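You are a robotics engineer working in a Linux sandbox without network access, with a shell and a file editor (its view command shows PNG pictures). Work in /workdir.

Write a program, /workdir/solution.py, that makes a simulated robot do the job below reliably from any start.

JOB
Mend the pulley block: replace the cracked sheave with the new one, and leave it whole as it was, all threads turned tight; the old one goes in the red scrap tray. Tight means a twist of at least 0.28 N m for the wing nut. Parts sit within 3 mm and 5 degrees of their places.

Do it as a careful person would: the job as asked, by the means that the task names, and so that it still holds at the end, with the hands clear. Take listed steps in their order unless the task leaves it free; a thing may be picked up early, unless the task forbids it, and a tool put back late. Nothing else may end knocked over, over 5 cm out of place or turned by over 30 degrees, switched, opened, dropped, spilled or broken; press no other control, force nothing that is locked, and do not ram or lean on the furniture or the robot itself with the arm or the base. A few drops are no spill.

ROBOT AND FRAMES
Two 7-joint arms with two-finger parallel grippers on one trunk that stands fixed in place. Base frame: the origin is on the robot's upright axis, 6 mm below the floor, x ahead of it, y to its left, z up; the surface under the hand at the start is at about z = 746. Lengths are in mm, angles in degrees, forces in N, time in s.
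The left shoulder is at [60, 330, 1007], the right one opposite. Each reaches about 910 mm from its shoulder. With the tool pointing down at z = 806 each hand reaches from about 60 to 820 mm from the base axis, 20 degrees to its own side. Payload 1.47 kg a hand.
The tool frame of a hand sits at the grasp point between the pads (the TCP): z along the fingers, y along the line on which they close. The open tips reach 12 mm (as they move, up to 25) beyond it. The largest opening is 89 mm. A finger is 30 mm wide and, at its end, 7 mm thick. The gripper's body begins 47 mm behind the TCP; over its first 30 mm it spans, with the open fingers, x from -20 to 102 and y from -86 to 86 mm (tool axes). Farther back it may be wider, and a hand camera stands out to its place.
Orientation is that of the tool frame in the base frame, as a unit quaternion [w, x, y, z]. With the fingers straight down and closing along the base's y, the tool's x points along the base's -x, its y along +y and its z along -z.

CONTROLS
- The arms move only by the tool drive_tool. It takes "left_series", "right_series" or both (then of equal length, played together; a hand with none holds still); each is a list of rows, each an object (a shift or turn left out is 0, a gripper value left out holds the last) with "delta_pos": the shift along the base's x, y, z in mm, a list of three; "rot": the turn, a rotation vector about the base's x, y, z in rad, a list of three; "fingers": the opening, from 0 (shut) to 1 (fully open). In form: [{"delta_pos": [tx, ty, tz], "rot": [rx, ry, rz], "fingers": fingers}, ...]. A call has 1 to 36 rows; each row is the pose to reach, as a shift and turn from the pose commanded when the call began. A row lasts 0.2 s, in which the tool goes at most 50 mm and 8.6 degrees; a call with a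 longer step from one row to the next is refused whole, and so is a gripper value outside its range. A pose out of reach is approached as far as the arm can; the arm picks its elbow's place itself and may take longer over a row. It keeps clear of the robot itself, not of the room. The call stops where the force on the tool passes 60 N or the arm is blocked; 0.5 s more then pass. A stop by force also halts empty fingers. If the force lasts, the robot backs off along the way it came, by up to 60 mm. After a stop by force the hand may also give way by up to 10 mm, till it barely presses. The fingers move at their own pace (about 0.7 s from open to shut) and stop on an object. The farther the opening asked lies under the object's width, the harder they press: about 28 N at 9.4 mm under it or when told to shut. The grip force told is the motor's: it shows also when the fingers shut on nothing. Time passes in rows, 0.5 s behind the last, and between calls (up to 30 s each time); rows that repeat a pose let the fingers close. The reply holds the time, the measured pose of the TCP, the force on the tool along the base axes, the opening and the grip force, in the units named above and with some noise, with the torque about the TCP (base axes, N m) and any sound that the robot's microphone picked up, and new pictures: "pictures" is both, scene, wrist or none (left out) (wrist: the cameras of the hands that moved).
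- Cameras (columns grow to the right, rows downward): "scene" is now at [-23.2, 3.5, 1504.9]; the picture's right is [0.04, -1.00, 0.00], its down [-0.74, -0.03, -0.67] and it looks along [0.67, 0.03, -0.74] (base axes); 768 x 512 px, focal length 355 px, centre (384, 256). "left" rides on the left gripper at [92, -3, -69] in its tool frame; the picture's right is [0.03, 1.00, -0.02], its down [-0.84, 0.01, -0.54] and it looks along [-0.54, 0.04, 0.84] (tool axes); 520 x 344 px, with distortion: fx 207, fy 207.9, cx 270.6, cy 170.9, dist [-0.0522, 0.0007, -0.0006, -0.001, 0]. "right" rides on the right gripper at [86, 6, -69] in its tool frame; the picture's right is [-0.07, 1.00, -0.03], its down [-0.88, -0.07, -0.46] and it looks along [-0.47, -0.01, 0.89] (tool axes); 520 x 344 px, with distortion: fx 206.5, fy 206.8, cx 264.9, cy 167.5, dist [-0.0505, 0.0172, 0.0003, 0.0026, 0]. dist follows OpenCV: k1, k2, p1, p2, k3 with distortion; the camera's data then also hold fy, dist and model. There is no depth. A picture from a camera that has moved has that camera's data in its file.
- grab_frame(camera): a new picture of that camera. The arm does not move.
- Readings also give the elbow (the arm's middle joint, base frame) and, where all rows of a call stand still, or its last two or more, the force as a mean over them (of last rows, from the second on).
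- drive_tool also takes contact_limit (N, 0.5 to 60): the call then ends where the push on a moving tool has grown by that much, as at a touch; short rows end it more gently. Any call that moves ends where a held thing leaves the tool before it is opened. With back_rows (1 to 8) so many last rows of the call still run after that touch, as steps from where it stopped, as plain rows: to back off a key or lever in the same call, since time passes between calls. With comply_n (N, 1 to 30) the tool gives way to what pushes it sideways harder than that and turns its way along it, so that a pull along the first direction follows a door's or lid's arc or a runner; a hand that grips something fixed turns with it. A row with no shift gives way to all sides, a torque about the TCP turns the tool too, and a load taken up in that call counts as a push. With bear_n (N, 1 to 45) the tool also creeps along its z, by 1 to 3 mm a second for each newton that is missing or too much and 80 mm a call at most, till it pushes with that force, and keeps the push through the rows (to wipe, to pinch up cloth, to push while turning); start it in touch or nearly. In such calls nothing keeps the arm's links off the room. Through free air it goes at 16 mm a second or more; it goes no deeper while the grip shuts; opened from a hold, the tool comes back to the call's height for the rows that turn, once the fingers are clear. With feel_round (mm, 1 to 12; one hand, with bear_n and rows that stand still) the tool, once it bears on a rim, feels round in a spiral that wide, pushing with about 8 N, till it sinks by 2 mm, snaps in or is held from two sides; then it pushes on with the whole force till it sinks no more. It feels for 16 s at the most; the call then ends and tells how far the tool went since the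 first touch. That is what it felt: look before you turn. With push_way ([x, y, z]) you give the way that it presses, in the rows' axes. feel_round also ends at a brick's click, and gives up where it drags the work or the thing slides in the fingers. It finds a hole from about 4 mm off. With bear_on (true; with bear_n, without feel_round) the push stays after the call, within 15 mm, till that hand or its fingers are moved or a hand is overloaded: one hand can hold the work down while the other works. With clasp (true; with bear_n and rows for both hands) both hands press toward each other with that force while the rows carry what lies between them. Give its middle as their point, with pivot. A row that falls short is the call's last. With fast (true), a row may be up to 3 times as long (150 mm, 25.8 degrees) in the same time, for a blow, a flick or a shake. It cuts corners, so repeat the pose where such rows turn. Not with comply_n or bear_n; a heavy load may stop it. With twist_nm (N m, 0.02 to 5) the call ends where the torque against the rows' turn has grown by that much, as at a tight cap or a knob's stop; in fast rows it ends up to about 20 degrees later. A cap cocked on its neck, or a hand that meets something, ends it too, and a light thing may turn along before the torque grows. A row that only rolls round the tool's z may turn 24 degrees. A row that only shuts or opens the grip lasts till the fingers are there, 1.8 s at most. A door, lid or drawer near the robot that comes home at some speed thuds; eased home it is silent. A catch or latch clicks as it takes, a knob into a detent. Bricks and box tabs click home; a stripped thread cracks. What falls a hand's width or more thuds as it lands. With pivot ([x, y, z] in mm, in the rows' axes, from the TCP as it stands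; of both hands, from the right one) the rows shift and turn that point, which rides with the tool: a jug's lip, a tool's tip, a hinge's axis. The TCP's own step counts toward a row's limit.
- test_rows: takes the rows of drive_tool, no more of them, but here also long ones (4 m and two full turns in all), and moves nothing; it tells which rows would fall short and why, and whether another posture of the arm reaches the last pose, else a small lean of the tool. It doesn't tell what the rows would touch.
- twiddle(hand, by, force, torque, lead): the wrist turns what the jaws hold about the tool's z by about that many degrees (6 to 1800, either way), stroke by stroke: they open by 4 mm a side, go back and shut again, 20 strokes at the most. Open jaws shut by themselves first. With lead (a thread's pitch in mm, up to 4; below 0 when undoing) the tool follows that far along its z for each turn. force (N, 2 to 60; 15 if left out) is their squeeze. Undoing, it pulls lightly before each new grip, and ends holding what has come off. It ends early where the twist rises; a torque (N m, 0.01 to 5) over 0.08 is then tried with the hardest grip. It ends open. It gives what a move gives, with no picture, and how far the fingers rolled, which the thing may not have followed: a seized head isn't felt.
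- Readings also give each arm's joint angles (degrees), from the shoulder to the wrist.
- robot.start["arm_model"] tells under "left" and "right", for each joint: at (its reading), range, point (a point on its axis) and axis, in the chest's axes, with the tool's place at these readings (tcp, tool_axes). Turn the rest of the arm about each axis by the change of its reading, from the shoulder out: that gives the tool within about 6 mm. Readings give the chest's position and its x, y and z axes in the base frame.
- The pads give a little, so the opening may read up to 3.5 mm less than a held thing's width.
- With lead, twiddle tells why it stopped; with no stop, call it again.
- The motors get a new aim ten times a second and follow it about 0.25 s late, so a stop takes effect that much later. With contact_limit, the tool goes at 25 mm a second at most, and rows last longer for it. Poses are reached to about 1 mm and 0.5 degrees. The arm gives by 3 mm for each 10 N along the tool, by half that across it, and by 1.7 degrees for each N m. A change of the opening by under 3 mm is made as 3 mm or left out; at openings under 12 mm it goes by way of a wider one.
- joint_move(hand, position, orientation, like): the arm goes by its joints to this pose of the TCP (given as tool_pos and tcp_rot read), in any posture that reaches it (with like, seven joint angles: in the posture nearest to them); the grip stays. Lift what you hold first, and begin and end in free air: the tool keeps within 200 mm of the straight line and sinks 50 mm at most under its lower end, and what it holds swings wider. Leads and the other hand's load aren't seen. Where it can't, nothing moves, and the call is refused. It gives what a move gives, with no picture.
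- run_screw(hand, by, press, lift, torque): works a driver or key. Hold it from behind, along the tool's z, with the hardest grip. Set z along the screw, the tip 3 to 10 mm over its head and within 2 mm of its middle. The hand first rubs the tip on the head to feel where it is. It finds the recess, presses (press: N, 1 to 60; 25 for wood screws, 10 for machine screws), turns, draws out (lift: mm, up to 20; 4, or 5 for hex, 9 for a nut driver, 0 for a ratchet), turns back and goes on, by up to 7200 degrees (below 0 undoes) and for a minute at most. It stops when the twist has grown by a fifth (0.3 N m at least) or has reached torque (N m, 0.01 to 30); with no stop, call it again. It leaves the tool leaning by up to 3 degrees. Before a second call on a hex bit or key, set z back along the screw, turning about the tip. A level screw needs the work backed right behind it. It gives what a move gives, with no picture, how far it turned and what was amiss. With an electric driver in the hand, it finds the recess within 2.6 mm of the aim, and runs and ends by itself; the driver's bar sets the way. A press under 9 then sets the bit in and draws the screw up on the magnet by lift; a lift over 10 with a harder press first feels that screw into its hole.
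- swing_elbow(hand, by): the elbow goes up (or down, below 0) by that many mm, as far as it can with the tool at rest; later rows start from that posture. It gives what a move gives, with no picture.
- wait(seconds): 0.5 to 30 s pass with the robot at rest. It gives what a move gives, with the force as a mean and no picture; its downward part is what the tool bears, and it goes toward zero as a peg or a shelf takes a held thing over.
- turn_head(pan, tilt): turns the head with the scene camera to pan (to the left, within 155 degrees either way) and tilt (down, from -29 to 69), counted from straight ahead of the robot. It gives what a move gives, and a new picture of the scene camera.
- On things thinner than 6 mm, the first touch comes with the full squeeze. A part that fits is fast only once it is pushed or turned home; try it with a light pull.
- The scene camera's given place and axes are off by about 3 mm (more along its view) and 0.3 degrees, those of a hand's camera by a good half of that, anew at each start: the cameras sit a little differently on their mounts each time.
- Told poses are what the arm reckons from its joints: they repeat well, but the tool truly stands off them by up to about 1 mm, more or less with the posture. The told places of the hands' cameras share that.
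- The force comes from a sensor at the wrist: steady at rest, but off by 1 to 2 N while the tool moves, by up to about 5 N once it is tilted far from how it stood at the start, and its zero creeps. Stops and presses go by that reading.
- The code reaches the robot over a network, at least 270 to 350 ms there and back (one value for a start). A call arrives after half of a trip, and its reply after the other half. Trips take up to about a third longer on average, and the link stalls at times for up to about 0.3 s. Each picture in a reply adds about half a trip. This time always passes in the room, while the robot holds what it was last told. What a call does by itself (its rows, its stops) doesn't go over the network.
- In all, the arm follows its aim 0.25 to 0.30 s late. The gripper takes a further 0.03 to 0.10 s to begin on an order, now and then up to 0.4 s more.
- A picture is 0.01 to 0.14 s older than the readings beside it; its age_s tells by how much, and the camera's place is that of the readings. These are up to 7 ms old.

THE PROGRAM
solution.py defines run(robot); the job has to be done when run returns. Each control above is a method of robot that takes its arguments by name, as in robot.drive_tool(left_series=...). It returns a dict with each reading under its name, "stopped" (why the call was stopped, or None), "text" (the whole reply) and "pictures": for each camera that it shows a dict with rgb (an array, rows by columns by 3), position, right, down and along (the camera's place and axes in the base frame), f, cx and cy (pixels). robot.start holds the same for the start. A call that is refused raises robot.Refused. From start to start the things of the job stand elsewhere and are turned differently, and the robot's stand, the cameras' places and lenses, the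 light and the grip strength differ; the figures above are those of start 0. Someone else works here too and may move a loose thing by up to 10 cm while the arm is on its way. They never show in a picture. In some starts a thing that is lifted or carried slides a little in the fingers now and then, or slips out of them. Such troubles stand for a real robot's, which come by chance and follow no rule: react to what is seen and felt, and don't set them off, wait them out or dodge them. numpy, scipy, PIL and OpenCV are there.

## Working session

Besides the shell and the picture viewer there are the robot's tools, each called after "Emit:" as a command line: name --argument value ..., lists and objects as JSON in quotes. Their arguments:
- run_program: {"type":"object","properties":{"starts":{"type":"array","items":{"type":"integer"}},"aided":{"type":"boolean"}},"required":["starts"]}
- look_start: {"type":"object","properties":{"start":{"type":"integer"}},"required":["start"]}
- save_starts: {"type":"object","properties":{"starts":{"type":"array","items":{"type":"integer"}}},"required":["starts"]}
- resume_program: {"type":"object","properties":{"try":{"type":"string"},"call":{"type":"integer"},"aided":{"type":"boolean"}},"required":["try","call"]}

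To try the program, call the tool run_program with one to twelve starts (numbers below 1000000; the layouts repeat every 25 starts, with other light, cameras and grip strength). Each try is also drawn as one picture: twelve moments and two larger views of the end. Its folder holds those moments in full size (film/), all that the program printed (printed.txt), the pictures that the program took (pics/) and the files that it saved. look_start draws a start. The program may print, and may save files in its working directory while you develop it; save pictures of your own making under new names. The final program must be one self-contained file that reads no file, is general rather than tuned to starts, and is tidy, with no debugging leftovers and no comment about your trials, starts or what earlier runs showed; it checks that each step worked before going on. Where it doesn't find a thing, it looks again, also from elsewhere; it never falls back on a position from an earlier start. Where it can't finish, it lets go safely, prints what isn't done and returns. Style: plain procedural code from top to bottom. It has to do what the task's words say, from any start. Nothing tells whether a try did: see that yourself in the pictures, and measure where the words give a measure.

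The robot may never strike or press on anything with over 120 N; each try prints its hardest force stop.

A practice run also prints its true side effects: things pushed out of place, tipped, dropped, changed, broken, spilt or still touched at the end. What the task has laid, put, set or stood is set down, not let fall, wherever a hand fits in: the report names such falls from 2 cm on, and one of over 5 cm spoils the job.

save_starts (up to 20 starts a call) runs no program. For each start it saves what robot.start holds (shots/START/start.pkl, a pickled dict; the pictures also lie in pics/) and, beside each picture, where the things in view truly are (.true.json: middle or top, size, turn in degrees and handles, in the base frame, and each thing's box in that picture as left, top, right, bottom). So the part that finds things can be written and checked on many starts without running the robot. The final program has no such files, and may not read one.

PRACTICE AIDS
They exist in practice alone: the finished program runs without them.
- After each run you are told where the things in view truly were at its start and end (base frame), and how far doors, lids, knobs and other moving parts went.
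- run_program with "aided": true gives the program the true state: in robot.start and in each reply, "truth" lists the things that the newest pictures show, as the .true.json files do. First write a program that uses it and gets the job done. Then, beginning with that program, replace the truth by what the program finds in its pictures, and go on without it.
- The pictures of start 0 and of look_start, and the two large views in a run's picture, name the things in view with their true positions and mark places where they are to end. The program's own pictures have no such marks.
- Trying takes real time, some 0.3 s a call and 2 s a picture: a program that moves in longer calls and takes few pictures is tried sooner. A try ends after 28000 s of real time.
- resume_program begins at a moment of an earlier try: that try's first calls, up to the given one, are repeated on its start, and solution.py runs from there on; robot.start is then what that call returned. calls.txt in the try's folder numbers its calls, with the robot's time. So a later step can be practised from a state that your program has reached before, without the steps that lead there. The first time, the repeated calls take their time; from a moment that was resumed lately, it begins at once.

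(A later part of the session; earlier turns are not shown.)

View /workdir/mine/mont0.png

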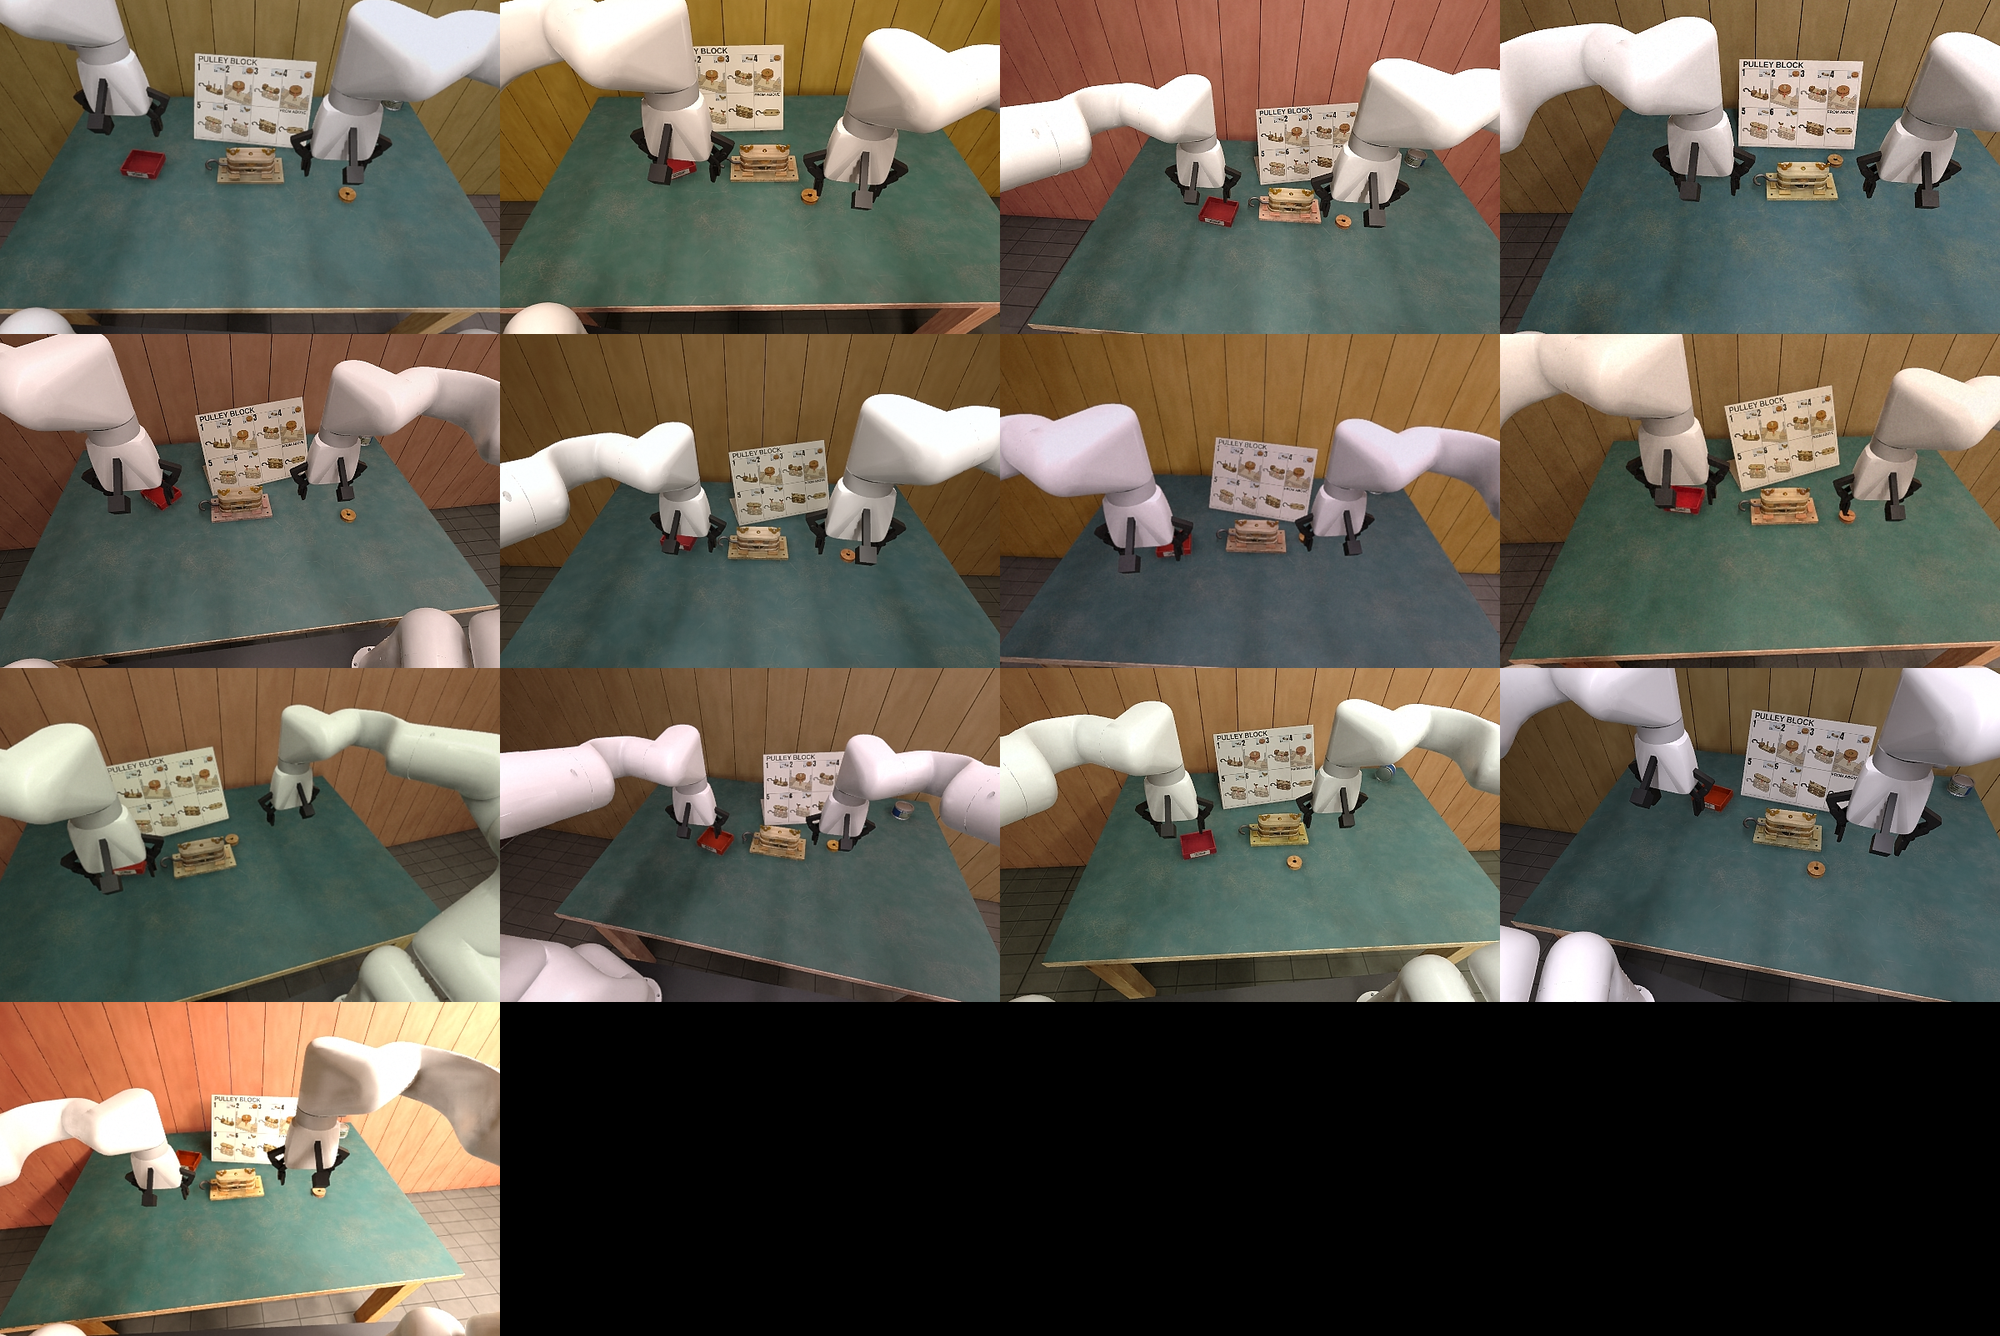

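```bash
cd /workdir && cat > lib0.py <<'EOF'
import math, pickle
import numpy as np, cv2
from scipy.spatial.transform import Rotation as Rot

DOWN = np.array([[-1., 0, 0], [0, 1, 0], [0, 0, -1]])
S = {}
def Rz(d): return Rot.from_euler('z', d, degrees=True).as_matrix()
def Ry(d): return Rot.from_euler('y', d, degrees=True).as_matrix()
def Rx(d): return Rot.from_euler('x', d, degrees=True).as_matrix()
def note(r):
    for k, v in r.items():
        S[k] = v
    return r
def pos(h): return np.array(S[h + '_tool_pos'], float)
def rot(h):
    w, x, y, z = S[h + '_tcp_rot']
    return Rot.from_quat([x, y, z, w]).as_matrix()
def move(robot, h, p=None, R=None, f=None, step=40, hold=0, **kw):
    d = np.zeros(3) if p is None else np.array(p, float) - pos(h)
    rv = np.zeros(3) if R is None else Rot.from_matrix(R @ rot(h).T).as_rotvec()
    n = max(1, int(math.ceil(max(np.linalg.norm(d) / step, np.degrees(np.linalg.norm(rv)) / 8))))
    rows = []
    for i in list(range(1, n + 1)) + [n] * hold:
        row = {'delta_pos': (d * i / n).tolist(), 'rot': (rv * i / n).tolist()}
        if f is not None: row['fingers'] = f / 89
        rows.append(row)
    r = note(robot.drive_tool(**{h + '_series': rows}, **kw))
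    print('move', h, np.round(p, 1) if p is not None else None, '->', pos(h), 'gap', S[h + '_finger_gap'], 'gf', S[h+'_gripper_force'], 'F', S[h + '_force'], 'T', S[h+'_torque'], r['stopped'])
    return r
def snap(robot, h, name):
    r = robot.grab_frame(camera=h)
    p = r['pictures'][h]
    pickle.dump({'pic': p, 'S': {k: v for k, v in S.items() if k != 'pictures'}, 'truth': r.get('truth')}, open(name + '.pkl', 'wb'))
    return p
def thing(r, name):
    return [t for t in r['truth'] if t['name'] == name]
EOF
cat lib0.py > solution.py; cat >> solution.py <<'EOF'
def run(robot):
    note(robot.start)
    print(robot.start['truth'])
    c = np.array([664., 27, 832])
    h = 'right'
    r=move(robot, h, c + [-20, 0, 120], DOWN); snap(robot, h, 'a')
    print(r['text']); print(r.keys())
    r = robot.grab_frame(camera='scene'); print(r['text'], r.keys())
    move(robot, h, c + [30, 0, 50], DOWN); snap(robot, h, 'b')
    move(robot, h, c + [30, 0, 120], Ry(-40) @ DOWN); snap(robot, h, 'c')
    move(robot, h, c + [110, 0, 90], Ry(-40) @ DOWN); snap(robot, h, 'c2')
    move(robot, h, c + [-80, 0, 120], Ry(-40) @ DOWN);
    move(robot, h, c + [-65, 0, 0], Ry(-35) @ DOWN); snap(robot, h, 'd')
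    move(robot, h, c + [-65, 0, -20], Ry(-15) @ DOWN); snap(robot, h, 'e')
    move(robot, h, c + [-65, 0, 100], DOWN)
    move(robot, h, c + [0, 0, 60], Rz(90) @ DOWN); snap(robot, h, 'f')
    print(S['text'])
    move(robot, h, c + [60, 0, 55], Ry(28) @ DOWN); snap(robot, h, 'g')
    print(S['text'])
EOF
```

```text
(no output)
```

Emit:
run_program --starts '[0]' --aided true

```text
start 0: the program ran to its end; ended at 27 s after 19 calls; force stops 0; side effects: none; picture: runs/003_start0/film.png
truly, at the start (base frame, mm): new sheave middle [571.0, -285.0, 754.0], turned 85.0 degrees; middle cheek middle [664.0, 27.0, 804.0], turned -87.0 degrees; sheave middle [664.0, 27.0, 808.0], turned -87.0 degrees; top cheek middle [664.0, 27.0, 825.0], turned -87.0 degrees; wing nut middle [661.0, 84.0, 844.0], turned -87.0 degrees; wing nut middle [666.0, -30.0, 844.0], turned -87.0 degrees; cracked sheave middle [664.0, 27.0, 780.0], turned -87.0 degrees; red scrap tray inside top [667.0, 396.0, 749.0], turned -97.0 degrees
truly, at the end (base frame, mm): new sheave middle [571.0, -285.0, 754.0], turned 85.0 degrees; middle cheek middle [664.0, 27.0, 804.0], turned -87.0 degrees; sheave middle [664.0, 27.0, 808.0], turned -87.0 degrees; top cheek middle [664.0, 27.0, 825.0], turned -87.0 degrees; wing nut middle [661.0, 84.0, 844.0], turned -87.0 degrees; wing nut middle [666.0, -30.0, 844.0], turned -87.0 degrees; cracked sheave middle [664.0, 27.0, 780.0], turned -87.0 degrees; red scrap tray inside top [667.0, 396.0, 749.0], turned -97.0 degrees; hook cheek middle [662.0, 65.0, 801.0], turned -87.0 degrees; leaflet middle [897.0, 31.0, 878.0], turned -95.0 degrees; red scrap tray middle [667.0, 396.0, 761.0], turned -97.0 degrees
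 ] gap 88.8 gf 0.0 F [0.0, 0.8, -0.3] T [-0.08, -0.04, -0.08] None
move right [599.  27. 832.] -> [599.7  27.  832. ] gap 88.8 gf 0.0 F [0.1, 0.2, -0.2] T [-0.02, -0.01, -0.01] None
move right [599.  27. 812.] -> [598.3  26.2 811.5] gap 88.8 gf 0.1 F [0.1, 0.1, -0.6] T [-0.02, -0.02, 0.0] None
move right [599.  27. 932.] -> [598.   27.2 931.1] gap 88.8 gf 0.1 F [-0.1, 0.2, -0.6] T [-0.03, 0.0, 0.01] None
move right [664.  27. 892.] -> [635.9  27.8 910.1] gap 88.8 gf 0.0 F [-0.2, 0.3, -0.1] T [-0.04, -0.02, -0.01] None
time: 24.3
left_tool_pos: [426.1, 251.6, 1128.1]
left_tcp_rot: [0.0, 0.0, 1.0, 0.0]
left_force: [-0.2, -0.1, -0.1]
left_torque: [0.01, -0.02, 0.01]
left_finger_gap: 88.8
left_gripper_force: 0.2
left_joint angles: [83.2, -35.3, -48.2, 107.9, -25.7, 96.6, -142.3]
left_elbow: [82.0, 473.9, 1266.0]
right_tool_pos: [635.9, 27.8, 910.1]
right_tcp_rot: [0.004, -0.436, 0.9, 0.0]
right_force: [-0.2, 0.3, -0.1]
right_torque: [-0.04, -0.02, -0.01]
right_finger_gap: 88.8
right_gripper_force: 0.0
right_joint angles: [2.0, 80.7, 102.3, 53.5, -89.9, 105.0, -175.3]
right_elbow: [345.0, -268.9, 1065.0]
right hand out of reach, approached as far as the arm can: row 8 (row 8: joint 7 at its end (1 is at the shoulder); short by 8.0 mm and 9.0 degrees)
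right joints allow a turn about the tool's z of: [350.0, 0.0]
chest position: [-0.1, -0.2, 1007.0]
chest axes: [[1.0, 0.0, 0.0], [0.0, 1.0, 0.0], [0.0, 0.0, 1.0]]
head pan, tilt: [2.5, 48.0]
move right [724.  27. 887.] -> [643.2  26.1 908.2] gap 88.8 gf 0.2 F [0.5, -0.1, 0.0] T [0.0, 0.06, -0.01] None
time: 25.9
left_tool_pos: [426.1, 251.5, 1128.1]
left_tcp_rot: [0.0, 0.0, 1.0, 0.0]
left_force: [-0.3, 0.0, -0.3]
left_torque: [0.0, -0.04, 0.01]
left_finger_gap: 88.8
left_gripper_force: 0.1
left_joint angles: [83.2, -35.2, -48.2, 107.9, -25.7, 96.6, -142.4]
left_elbow: [82.0, 473.9, 1266.0]
right_tool_pos: [643.2, 26.1, 908.2]
right_tcp_rot: [-0.02, -0.399, 0.917, 0.001]
right_force: [0.5, -0.1, 0.0]
right_torque: [0.0, 0.06, -0.01]
right_finger_gap: 88.8
right_gripper_force: 0.2
right_joint angles: [8.2, 79.5, 100.7, 41.9, -89.7, 107.0, -175.8]
right_elbow: [336.0, -238.0, 1070.0]
right hand out of reach, approached as far as the arm can: row 1 (row 1: joint 7 at its end (1 is at the shoulder); short by 5.0 mm and 3.0 degrees)
right joints allow a turn about the tool's z of: [350.0, 0.0]
chest position: [-0.1, -0.2, 1007.0]
chest axes: [[1.0, 0.0, 0.0], [0.0, 1.0, 0.0], [0.0, 0.0, 1.0]]
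head pan, tilt: [2.5, 48.0]
```

```bash
cd /workdir; ls runs/003_start0 runs/003_start0/pics; cut -c1-900 runs/003_start0/printed.txt | sed -n '2,32p'; python3 -c "
import pickle,cv2,numpy as np
ims=[]
for n in ['a','b','c','c2','d','e']:
    p=pickle.load(open(f'runs/003_start0/{n}.pkl','rb'))['pic']
    ims.append(cv2.resize(p['rgb'][::-1,::-1,::-1],None,fx=2,fy=2,interpolation=cv2.INTER_CUBIC))
cv2.imwrite('mine/v1.png',np.vstack([np.hstack(ims[0:2]),np.hstack(ims[4:6])]))
cv2.imwrite('mine/v2.png',np.hstack(ims[2:4]))
"
```

```text
runs/003_start0:
a.pkl
b.pkl
c.pkl
c2.pkl
calls.txt
d.pkl
e.pkl
f.pkl
film
film.png
g.pkl
pics
printed.txt
solution.py

runs/003_start0/pics:
000_left.json
000_left.png
000_right.json
000_right.png
000_scene.json
000_scene.png
002_right.json
002_right.png
003_scene.json
003_scene.png
005_right.json
005_right.png
008_right.json
008_right.png
010_right.json
010_right.png
014_right.json
014_right.png
016_right.json
016_right.png
020_right.json
020_right.png
022_right.json
022_right.png
move right [644.  27. 952.] -> [644.1  27.6 953.3] gap 88.8 gf 0.1 F [0.0, -0.5, -0.3] T [0.07, 0.0, 0.0] None
time: 3.3
left_tool_pos: [426.0, 251.9, 1128.1]
left_tcp_rot: [0.0, 0.0, 1.0, 0.0]
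left_force: [0.0, -0.1, -0.2]
left_torque: [0.01, 0.01, 0.0]
left_finger_gap: 88.8
left_gripper_force: 0.0
left_joint angles: [83.2, -35.3, -48.2, 108.0, -25.7, 96.6, -142.3]
left_elbow: [81.9, 474.9, 1266.0]
right_tool_pos: [644.1, 27.6, 953.3]
right_tcp_rot: [0.0, 0.001, 1.0, -0.001]
right_force: [0.0, -0.5, -0.3]
right_torque: [0.07, 0.0, 0.0]
right_finger_gap: 88.8
right_gripper_force: 0.1
right_joint angles: [39.1, 52.4, -18.9, 42.8, 14.9, 86.5, -153.6]
right_elbow: [273.8, -177.9, 1145.9]
right joints allow a turn about the tool's z of: [340.0, -20.0]
chest position: [-0.1, -0.2, 1007.0]
chest axes: [[1.0, 0.0, 0.0], [0.0, 1.0, 0.0], [0.0, 0.0, 1.0]]
head pan, tilt: [2.5, 48.0]
dict_keys(['stopped', 'text', 'time', 'left_tool_pos', 'left_tcp_rot', 'left_force', 'left_torque', 'left_finger_gap', 'left_gripper_force', 'left_joint angles', 'left_elbow', 'right_tool_pos', 'right_tcp_rot', 'right_force', 'right_torque', 'right_finger_gap', 'right_gripper_force', 'right_joint angles', 'right_elbow', "right joints allow a turn about the tool's z of", 'chest position', 'chest axes', 'head pan, tilt', 'truth', 'pictures'])
taken dict_keys(['stopped', 'text', 'taken', 'truth', 'pictures'])
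move right [694.  27. 882.] -> [670.4  26.8 911.9] gap 88.8 gf 0.1 F [-0.2, 0.0, -0.3] T [-0.01, -0.04, 0.0] None
move right [694.  27. 952.] -> [694.1  27.  952.2] gap 88.8 gf 0.1 F [-0.1, 0.2, -0.4] T [-0.03, -0.06, -0.03] None
move right [774.  27. 922.] -> [774.2  26.5 921.9] gap 88.8 gf 0.0 F [0.3, 0.1, 0.3] T [-0.03, 0.02, -0.03] None
move right [584.  27. 952.] -> [583.8  27.6 952. ] gap 88.8 gf 0.0 F [0.0, 0.8, -0.3] T [-0.08, -0.04, -0.08] None
move right [599.  27. 832.] -> [599.7  27.  832. ] gap 88.8 gf 0.0 F [0.1, 0.2, -0.2] T [-0.02, -0.01, -0.01] None
move right [599.  27. 812.] -> [598.3  26.2 811.5] gap 88.8 gf 0.1 F [0.1, 0.1, -0.6] T [-0.02, -0.02, 0.0] None
move right [599.  27. 932.] -> [598.   27.2 931.1] gap 88.8 gf 0.1 F [-0.1, 0.2, -0.6] T [-0.03, 0.0, 0.01] None
```

View /workdir/mine/v1.png

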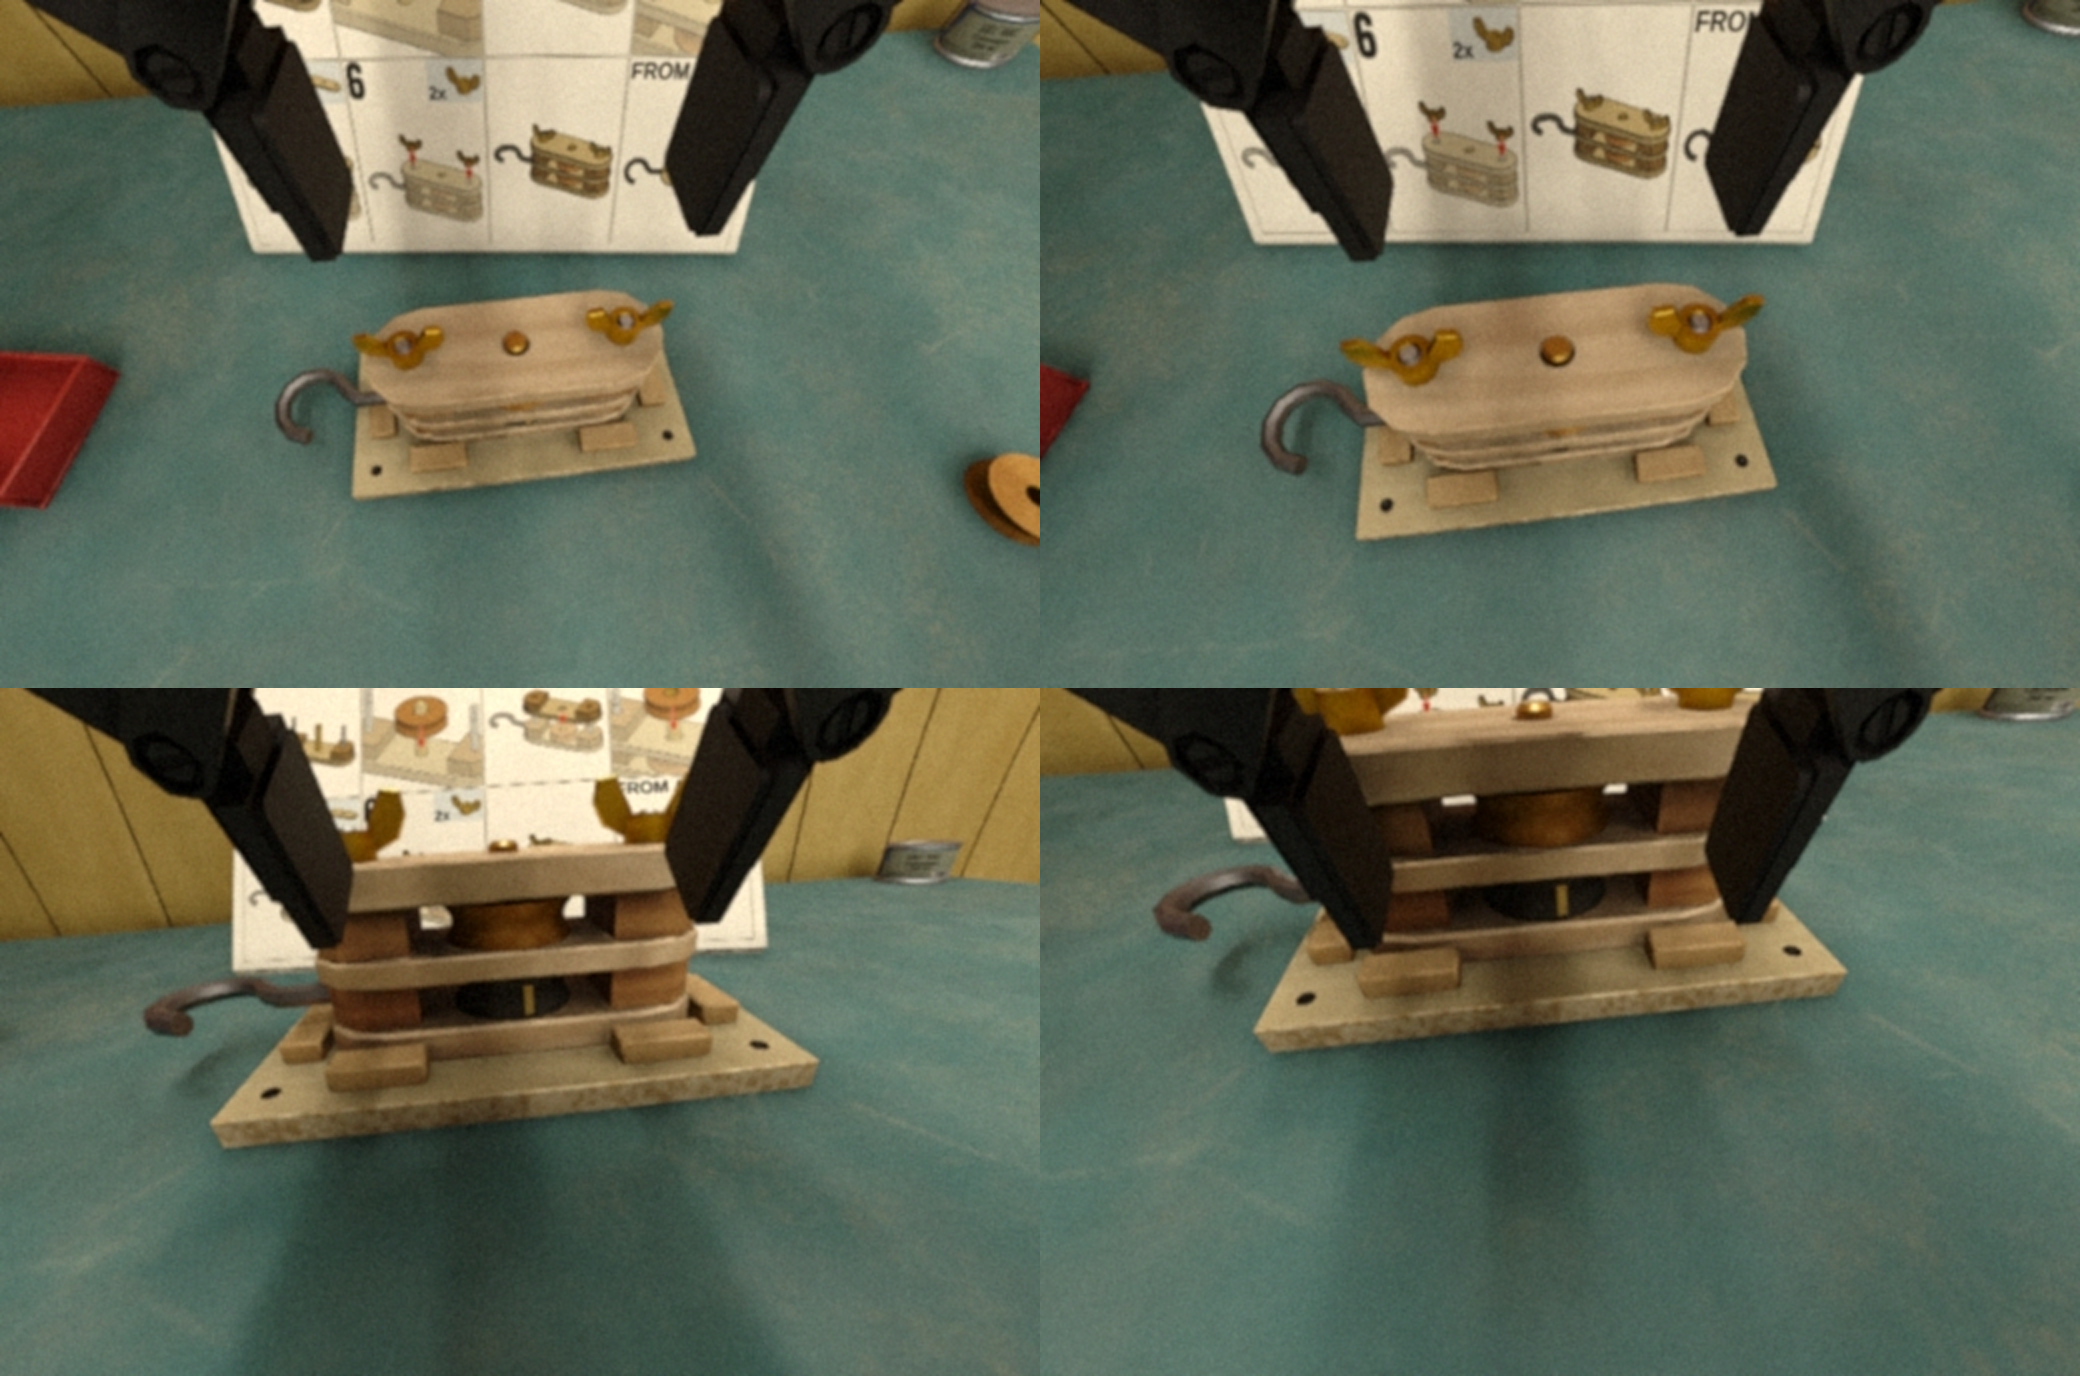

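View /workdir/mine/v2.png

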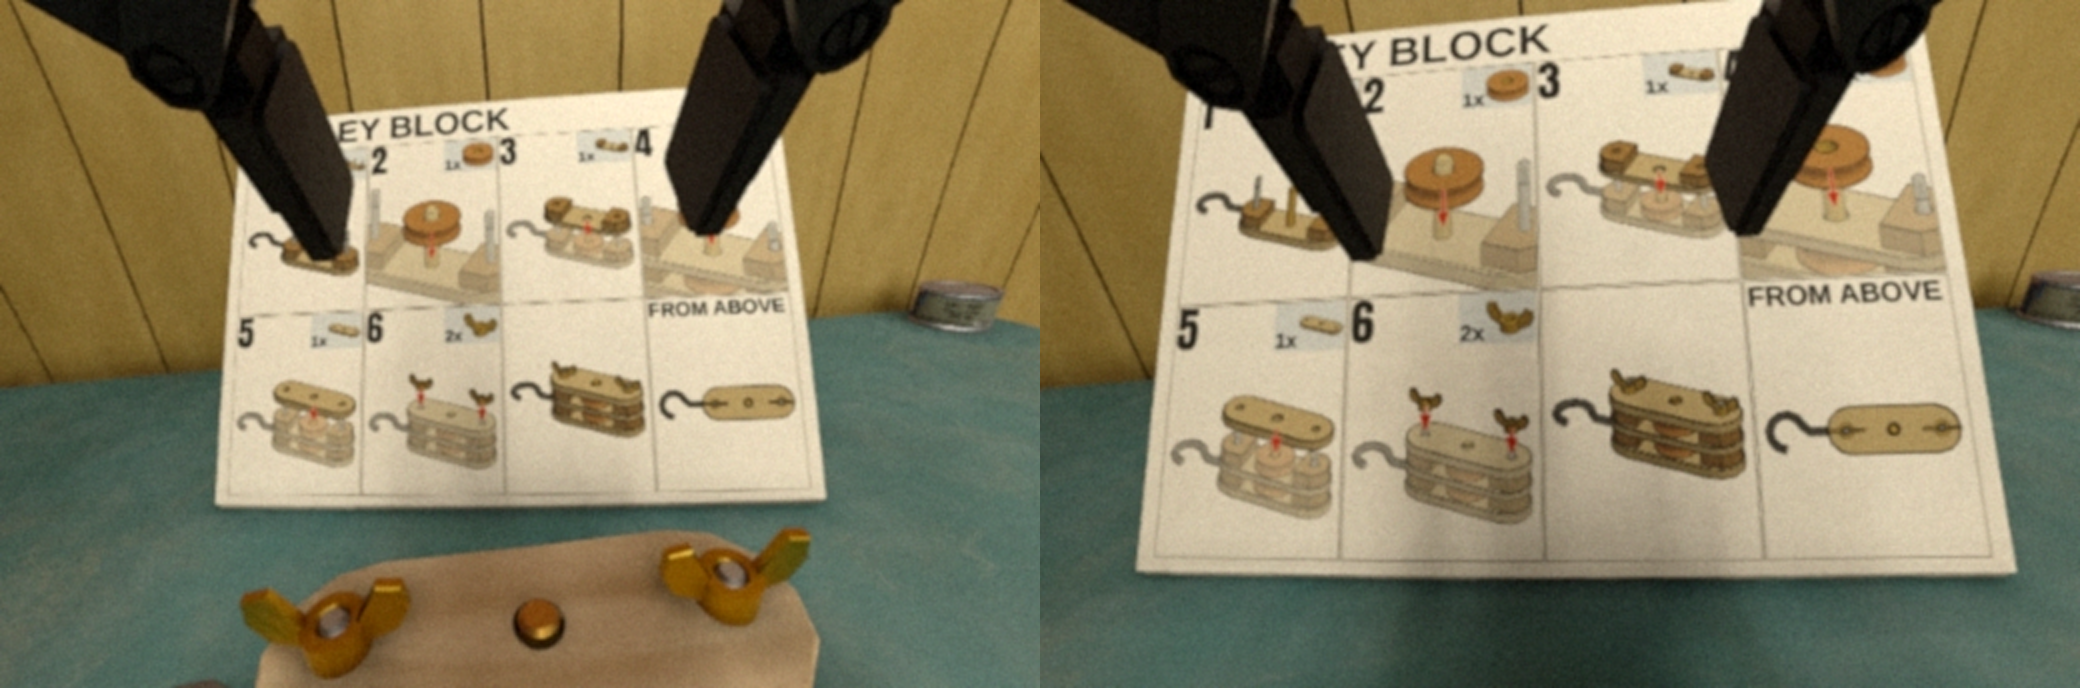

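```bash
cd /workdir && cat > kin.py <<'EOF'
import pickle, json, numpy as np
from scipy.spatial.transform import Rotation as Rot
def fk(m, q):
    R=np.eye(3); t=np.zeros(3); pts=[]; axs=[]
    for a,p,q0,qq in zip(m['axis'],m['point'],m['at'],q):
        a=np.array(a);p=np.array(p)
        pts.append(R@p+t); axs.append(R@a)
        Ri=Rot.from_rotvec(a/np.linalg.norm(a)*np.radians(qq-q0)).as_matrix()
        t=R@(p-Ri@p)+t; R=R@Ri
    return R@np.array(m['tcp'])+t, R@np.array(m['tool_axes']).T, np.array(pts), np.array(axs)
def truth(s):
    th={}
    for c in ['scene','left','right']:
        for t in json.load(open(f'shots/{s}/pics/000_{c}.true.json'))['things']:
            th[(t['name'],tuple(t.get('centre',t.get('top'))))]=t
    return list(th.values())
if __name__=='__main__':
    st=pickle.load(open('shots/0/start.pkl','rb'))
    np.set_printoptions(precision=2,suppress=True)
    for h in ['left','right']:
        m=st['arm_model'][h]
        print(*fk(m,[0]*7),sep='\n')
    def slack(p,z):
        out=[]
        for sy in (330,-330):
            d=np.hypot(p[0]-60,p[1]-sy)-76
            out.append(648.8-np.hypot(d,z+247-1007))
        return np.round(out)
    for s in range(25):
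        T=truth(s)
        print(s,[ (t['name'][:3], slack(t.get('centre',t.get('top')), t.get('centre',t.get('top'))[2]+{'wing nut':42,'top cheek':50,'new sheave':18,'red scrap tray inside':26}[t['name']]).tolist()) for t in sorted(T,key=lambda t:t['name']) if t['name'] in('wing nut','top cheek','new sheave','red scrap tray inside')])
EOF
python3 kin.py; cat runs/003_start0/calls.txt | cut -c1-200 | head -8
```

```text
[-40.82 330.04 882.26]
[[-1.  0. -0.]
 [-0. -1. -0.]
 [-0. -0.  1.]]
[[ 60.   330.     0.  ]
 [ 60.   330.     0.  ]
 [ 60.03 329.95 293.02]
 [112.55 330.   293.01]
 [ 35.08 330.   635.49]
 [ 35.08 330.   635.49]
 [-40.88 330.   732.46]]
[[ 0.  0. -1.]
 [ 0.  1.  0.]
 [ 0. -0. -1.]
 [-0.  1. -0.]
 [ 0.  0. -1.]
 [-0.  1.  0.]
 [ 0.  0. -1.]]
[ -41.05 -330.    882.34]
[[-1.  0. -0.]
 [-0. -1. -0.]
 [-0. -0.  1.]]
[[  60.   -330.      0.  ]
 [  60.   -330.      0.  ]
 [  60.03 -329.99  292.99]
 [ 112.5  -330.03  293.03]
 [  35.05 -330.04  635.55]
 [  35.05 -330.04  635.55]
 [ -40.99 -330.    732.54]]
[[ 0.  0.  1.]
 [ 0.  1.  0.]
 [ 0. -0.  1.]
 [ 0.  1. -0.]
 [ 0. -0.  1.]
 [-0.  1.  0.]
 [-0. -0.  1.]]
0 [('new', [-75.0, 212.0]), ('red', [114.0, -222.0]), ('top', [38.0, 13.0]), ('win', [62.0, -17.0]), ('win', [7.0, 36.0])]
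1 [('new', [41.0, 117.0]), ('red', [107.0, -215.0]), ('top', [16.0, -55.0]), ('win', [40.0, -81.0]), ('win', [-16.0, -37.0])]
2 [('new', [-98.0, 152.0]), ('red', [132.0, -42.0]), ('top', [-22.0, 49.0]), ('win', [6.0, 24.0]), ('win', [-56.0, 66.0])]
3 [('new', [-208.0, -49.0]), ('red', [3.0, -183.0]), ('top', [-41.0, 34.0]), ('win', [-9.0, 14.0]), ('win', [-79.0, 46.0])]
4 [('new', [-182.0, 227.0]), ('red', [44.0, -165.0]), ('top', [25.0, 76.0]), ('win', [52.0, 47.0]), ('win', [-9.0, 96.0])]
5 [('new', [-136.0, 77.0]), ('red', [85.0, -240.0]), ('top', [34.0, -46.0]), ('win', [57.0, -73.0]), ('win', [4.0, -25.0])]
6 [('new', [-165.0, 76.0]), ('red', [59.0, -130.0]), ('top', [-57.0, 22.0]), ('win', [-37.0, -8.0]), ('win', [-85.0, 44.0])]
7 [('new', [-160.0, 133.0]), ('red', [55.0, -141.0]), ('top', [-47.0, 58.0]), ('win', [-15.0, 38.0]), ('win', [-85.0, 70.0])]
8 [('new', [-176.0, 20.0]), ('red', [-4.0, -131.0]), ('top', [-51.0, 48.0]), ('win', [-25.0, 22.0]), ('win', [-82.0, 67.0])]
9 [('new', [-121.0, 65.0]), ('red', [126.0, -125.0]), ('top', [24.0, 11.0]), ('win', [43.0, -22.0]), ('win', [-4.0, 37.0])]
10 [('new', [-3.0, 231.0]), ('red', [96.0, -24.0]), ('top', [-95.0, 67.0]), ('win', [-64.0, 48.0]), ('win', [-131.0, 78.0])]
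11 [('new', [112.0, 99.0]), ('red', [-14.0, -336.0]), ('top', [41.0, -73.0]), ('win', [61.0, -102.0]), ('win', [13.0, -50.0])]
12 [('new', [-146.0, 143.0]), ('red', [-76.0, -271.0]), ('top', [22.0, -2.0]), ('win', [46.0, -30.0]), ('win', [-10.0, 19.0])]
13 [('new', [-98.0, 132.0]), ('red', [169.0, -128.0]), ('top', [18.0, -47.0]), ('win', [41.0, -75.0]), ('win', [-12.0, -27.0])]
14 [('new', [-90.0, 184.0]), ('red', [6.0, -226.0]), ('top', [18.0, 29.0]), ('win', [44.0, 1.0]), ('win', [-14.0, 49.0])]
15 [('new', [-64.0, 218.0]), ('red', [52.0, -108.0]), ('top', [-16.0, 42.0]), ('win', [9.0, 15.0]), ('win', [-50.0, 60.0])]
16 [('new', [-61.0, 213.0]), ('red', [-4.0, -100.0]), ('top', [-118.0, 41.0]), ('win', [-98.0, 12.0]), ('win', [-144.0, 62.0])]
17 [('new', [-120.0, 99.0]), ('red', [78.0, -132.0]), ('top', [-14.0, 37.0]), ('win', [12.0, 11.0]), ('win', [-49.0, 54.0])]
18 [('new', [26.0, 216.0]), ('red', [134.0, -6.0]), ('top', [-109.0, 35.0]), ('win', [-73.0, 22.0]), ('win', [-150.0, 37.0])]
19 [('new', [-177.0, 122.0]), ('red', [97.0, -194.0]), ('top', [40.0, 41.0]), ('win', [64.0, 11.0]), ('win', [9.0, 64.0])]
20 [('new', [-176.0, 56.0]), ('red', [103.0, -85.0]), ('top', [-9.0, 80.0]), ('win', [21.0, 56.0]), ('win', [-46.0, 95.0])]
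21 [('new', [-76.0, 115.0]), ('red', [52.0, -145.0]), ('top', [-20.0, 8.0]), ('win', [-3.0, -26.0]), ('win', [-43.0, 36.0])]
22 [('new', [58.0, 191.0]), ('red', [-56.0, -270.0]), ('top', [83.0, 17.0]), ('win', [102.0, -18.0]), ('win', [55.0, 46.0])]
23 [('new', [12.0, 286.0]), ('red', [34.0, -108.0]), ('top', [-82.0, 41.0]), ('win', [-61.0, 12.0]), ('win', [-112.0, 61.0])]
24 [('new', [53.0, 120.0]), ('red', [64.0, -95.0]), ('top', [-96.0, 11.0]), ('win', [-62.0, -2.0]), ('win', [-135.0, 18.0])]
1 3.3 s drive_tool
2 3.7 s grab_frame
3 4.2 s grab_frame
4 6.7 s drive_tool
5 7.0 s grab_frame
6 9.6 s drive_tool
7 9.9 s grab_frame
8 11.7 s drive_tool
```

Emit:
save_starts --starts '[25,26,51,1001,77778,500003]'

```text
shots/25: start.pkl, pics/000_scene.true.json, pics/000_right.true.json, pics/000_left.true.json
shots/26: start.pkl, pics/000_scene.true.json, pics/000_right.true.json, pics/000_left.true.json
shots/51: start.pkl, pics/000_scene.true.json, pics/000_right.true.json, pics/000_left.true.json
shots/1001: start.pkl, pics/000_scene.true.json, pics/000_right.true.json, pics/000_left.true.json
shots/77778: start.pkl, pics/000_scene.true.json, pics/000_right.true.json, pics/000_left.true.json
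shots/500003: start.pkl, pics/000_scene.true.json, pics/000_right.true.json, pics/000_left.true.json
```

```bash
cd /workdir && python3 -c "
from kin import *
for s in [0,25,1,26,51,1001,3,77778,500003]:
    print(s,'; '.join(f\"{t['name'][:6]} {[int(v) for v in t.get('centre',t.get('top'))]} {int(t['size'][0])} {t['yaw']}\" for t in sorted(truth(s),key=lambda t:t['name']) if t['name'][:3] in ('cra','new','red','win')))
"
cat > vis.py <<'EOF'
import numpy as np, cv2, pickle, json
def cam_of(p):
    R=np.array([p['right'],p['down'],p['along']],float)
    u,_,vt=np.linalg.svd(R); R=u@vt
    return np.array(p['position'],float),R
def project(p,P):
    c,R=cam_of(p)
    Q=(np.asarray(P,float)-c)@R.T
    x=Q[...,0]/Q[...,2];y=Q[...,1]/Q[...,2]
    k1,k2,p1,p2,k3=p.get('dist',np.zeros(5))
    r2=x*x+y*y;k=1+k1*r2+k2*r2*r2+k3*r2**3
    xd=x*k+2*p1*x*y+p2*(r2+2*x*x);yd=y*k+p1*(r2+2*y*y)+2*p2*x*y
    return np.stack([p['f']*xd+p['cx'],p.get('fy',p['f'])*yd+p['cy']],-1)
def ortho(p,o,ax,ay,w,h,s=6):
    u,v=np.meshgrid((np.arange(w*s)+.5)/s-w/2,(np.arange(h*s)+.5)/s-h/2)
    P=np.array(o)+u[...,None]*np.array(ax)+v[...,None]*np.array(ay)
    uv=project(p,P).astype(np.float32)
    return cv2.remap(np.ascontiguousarray(p['rgb'][...,::-1]),uv[...,0],uv[...,1],cv2.INTER_CUBIC)
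def grid(im,w,h,s=6,d=10):
    im=im.copy()
    for x in np.arange(-(w//2//d)*d,w/2,d):
        for y in np.arange(-(h//2//d)*d,h/2,d):
            cv2.circle(im,(int((x+w/2)*s),int((y+h/2)*s)),1 if x and y else 2,(255,0,0),-1)
    return im
def loadpic(path):
    p=json.load(open(path.replace('.png','.json')))
    p['rgb']=cv2.imread(path)[...,::-1].copy()
    for k in ('position','right','down','along','dist'):
        if k in p: p[k]=np.array(p[k],float)
    return p
EOF
python3 -c "
from vis import *
a=np.radians(-87.3);ax=np.array([np.cos(a),np.sin(a),0]);ay=np.array([np.sin(a),-np.cos(a),0])
L=lambda n:pickle.load(open(f'runs/003_start0/{n}.pkl','rb'))['pic']
ims=[grid(ortho(L(n),[663.6,27,832],ax,ay,200,80),200,80) for n in ['b','g']]
ims+=[grid(ortho(L(n),[663.6,27,832],ax,[0,0,-1],200,60),200,60) for n in ['d','c']]
cv2.imwrite('mine/o1.png',np.vstack(ims))
"
```

```text
0 cracke [664, 27, 780] 50 -87.0; new sh [571, -285, 754] 50 85.0; red sc [667, 396, 749] 110 -97.0; wing n [661, 84, 844] 44 -87.0; wing n [666, -30, 844] 44 -87.0
25 cracke [664, 27, 780] 50 -87.0; new sh [571, -285, 754] 50 85.0; red sc [667, 396, 749] 110 -97.0; wing n [661, 84, 844] 44 -87.0; wing n [666, -30, 844] 44 -87.0
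1 cracke [712, 80, 781] 50 -81.0; new sh [611, -74, 755] 50 33.0; red sc [676, 379, 751] 110 -55.0; wing n [703, 137, 845] 44 -81.0; wing n [721, 24, 845] 44 -81.0
26 cracke [712, 80, 781] 50 -81.0; new sh [611, -74, 755] 50 33.0; red sc [676, 378, 762] 120 -55.0; red sc [676, 378, 751] 110 -55.0; wing n [703, 136, 845] 44 -81.0; wing n [721, 24, 845] 44 -81.0
51 cracke [712, 80, 781] 50 -81.0; new sh [611, -74, 755] 50 33.0; red sc [676, 379, 762] 120 -55.0; red sc [676, 379, 751] 110 -55.0; wing n [703, 137, 845] 44 -81.0; wing n [721, 24, 845] 44 -81.0
1001 cracke [712, 80, 781] 50 -81.0; new sh [611, -74, 755] 50 33.0; red sc [676, 378, 751] 110 -55.0; wing n [703, 136, 845] 44 -81.0; wing n [721, 24, 845] 44 -81.0
3 cracke [696, -83, 766] 50 -85.0; new sh [824, -205, 740] 50 158.0; red sc [775, 229, 735] 110 -82.0; wing n [691, -26, 830] 44 -85.0; wing n [701, -140, 830] 44 -85.0
77778 cracke [696, -83, 766] 50 -85.0; new sh [824, -205, 740] 50 158.0; red sc [775, 229, 735] 110 -82.0; wing n [691, -26, 830] 44 -85.0; wing n [701, -140, 830] 44 -85.0
500003 cracke [696, -83, 766] 50 -85.0; new sh [824, -205, 740] 50 158.0; red sc [775, 229, 735] 110 -82.0; wing n [691, -26, 830] 44 -85.0; wing n [701, -140, 830] 44 -85.0
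```

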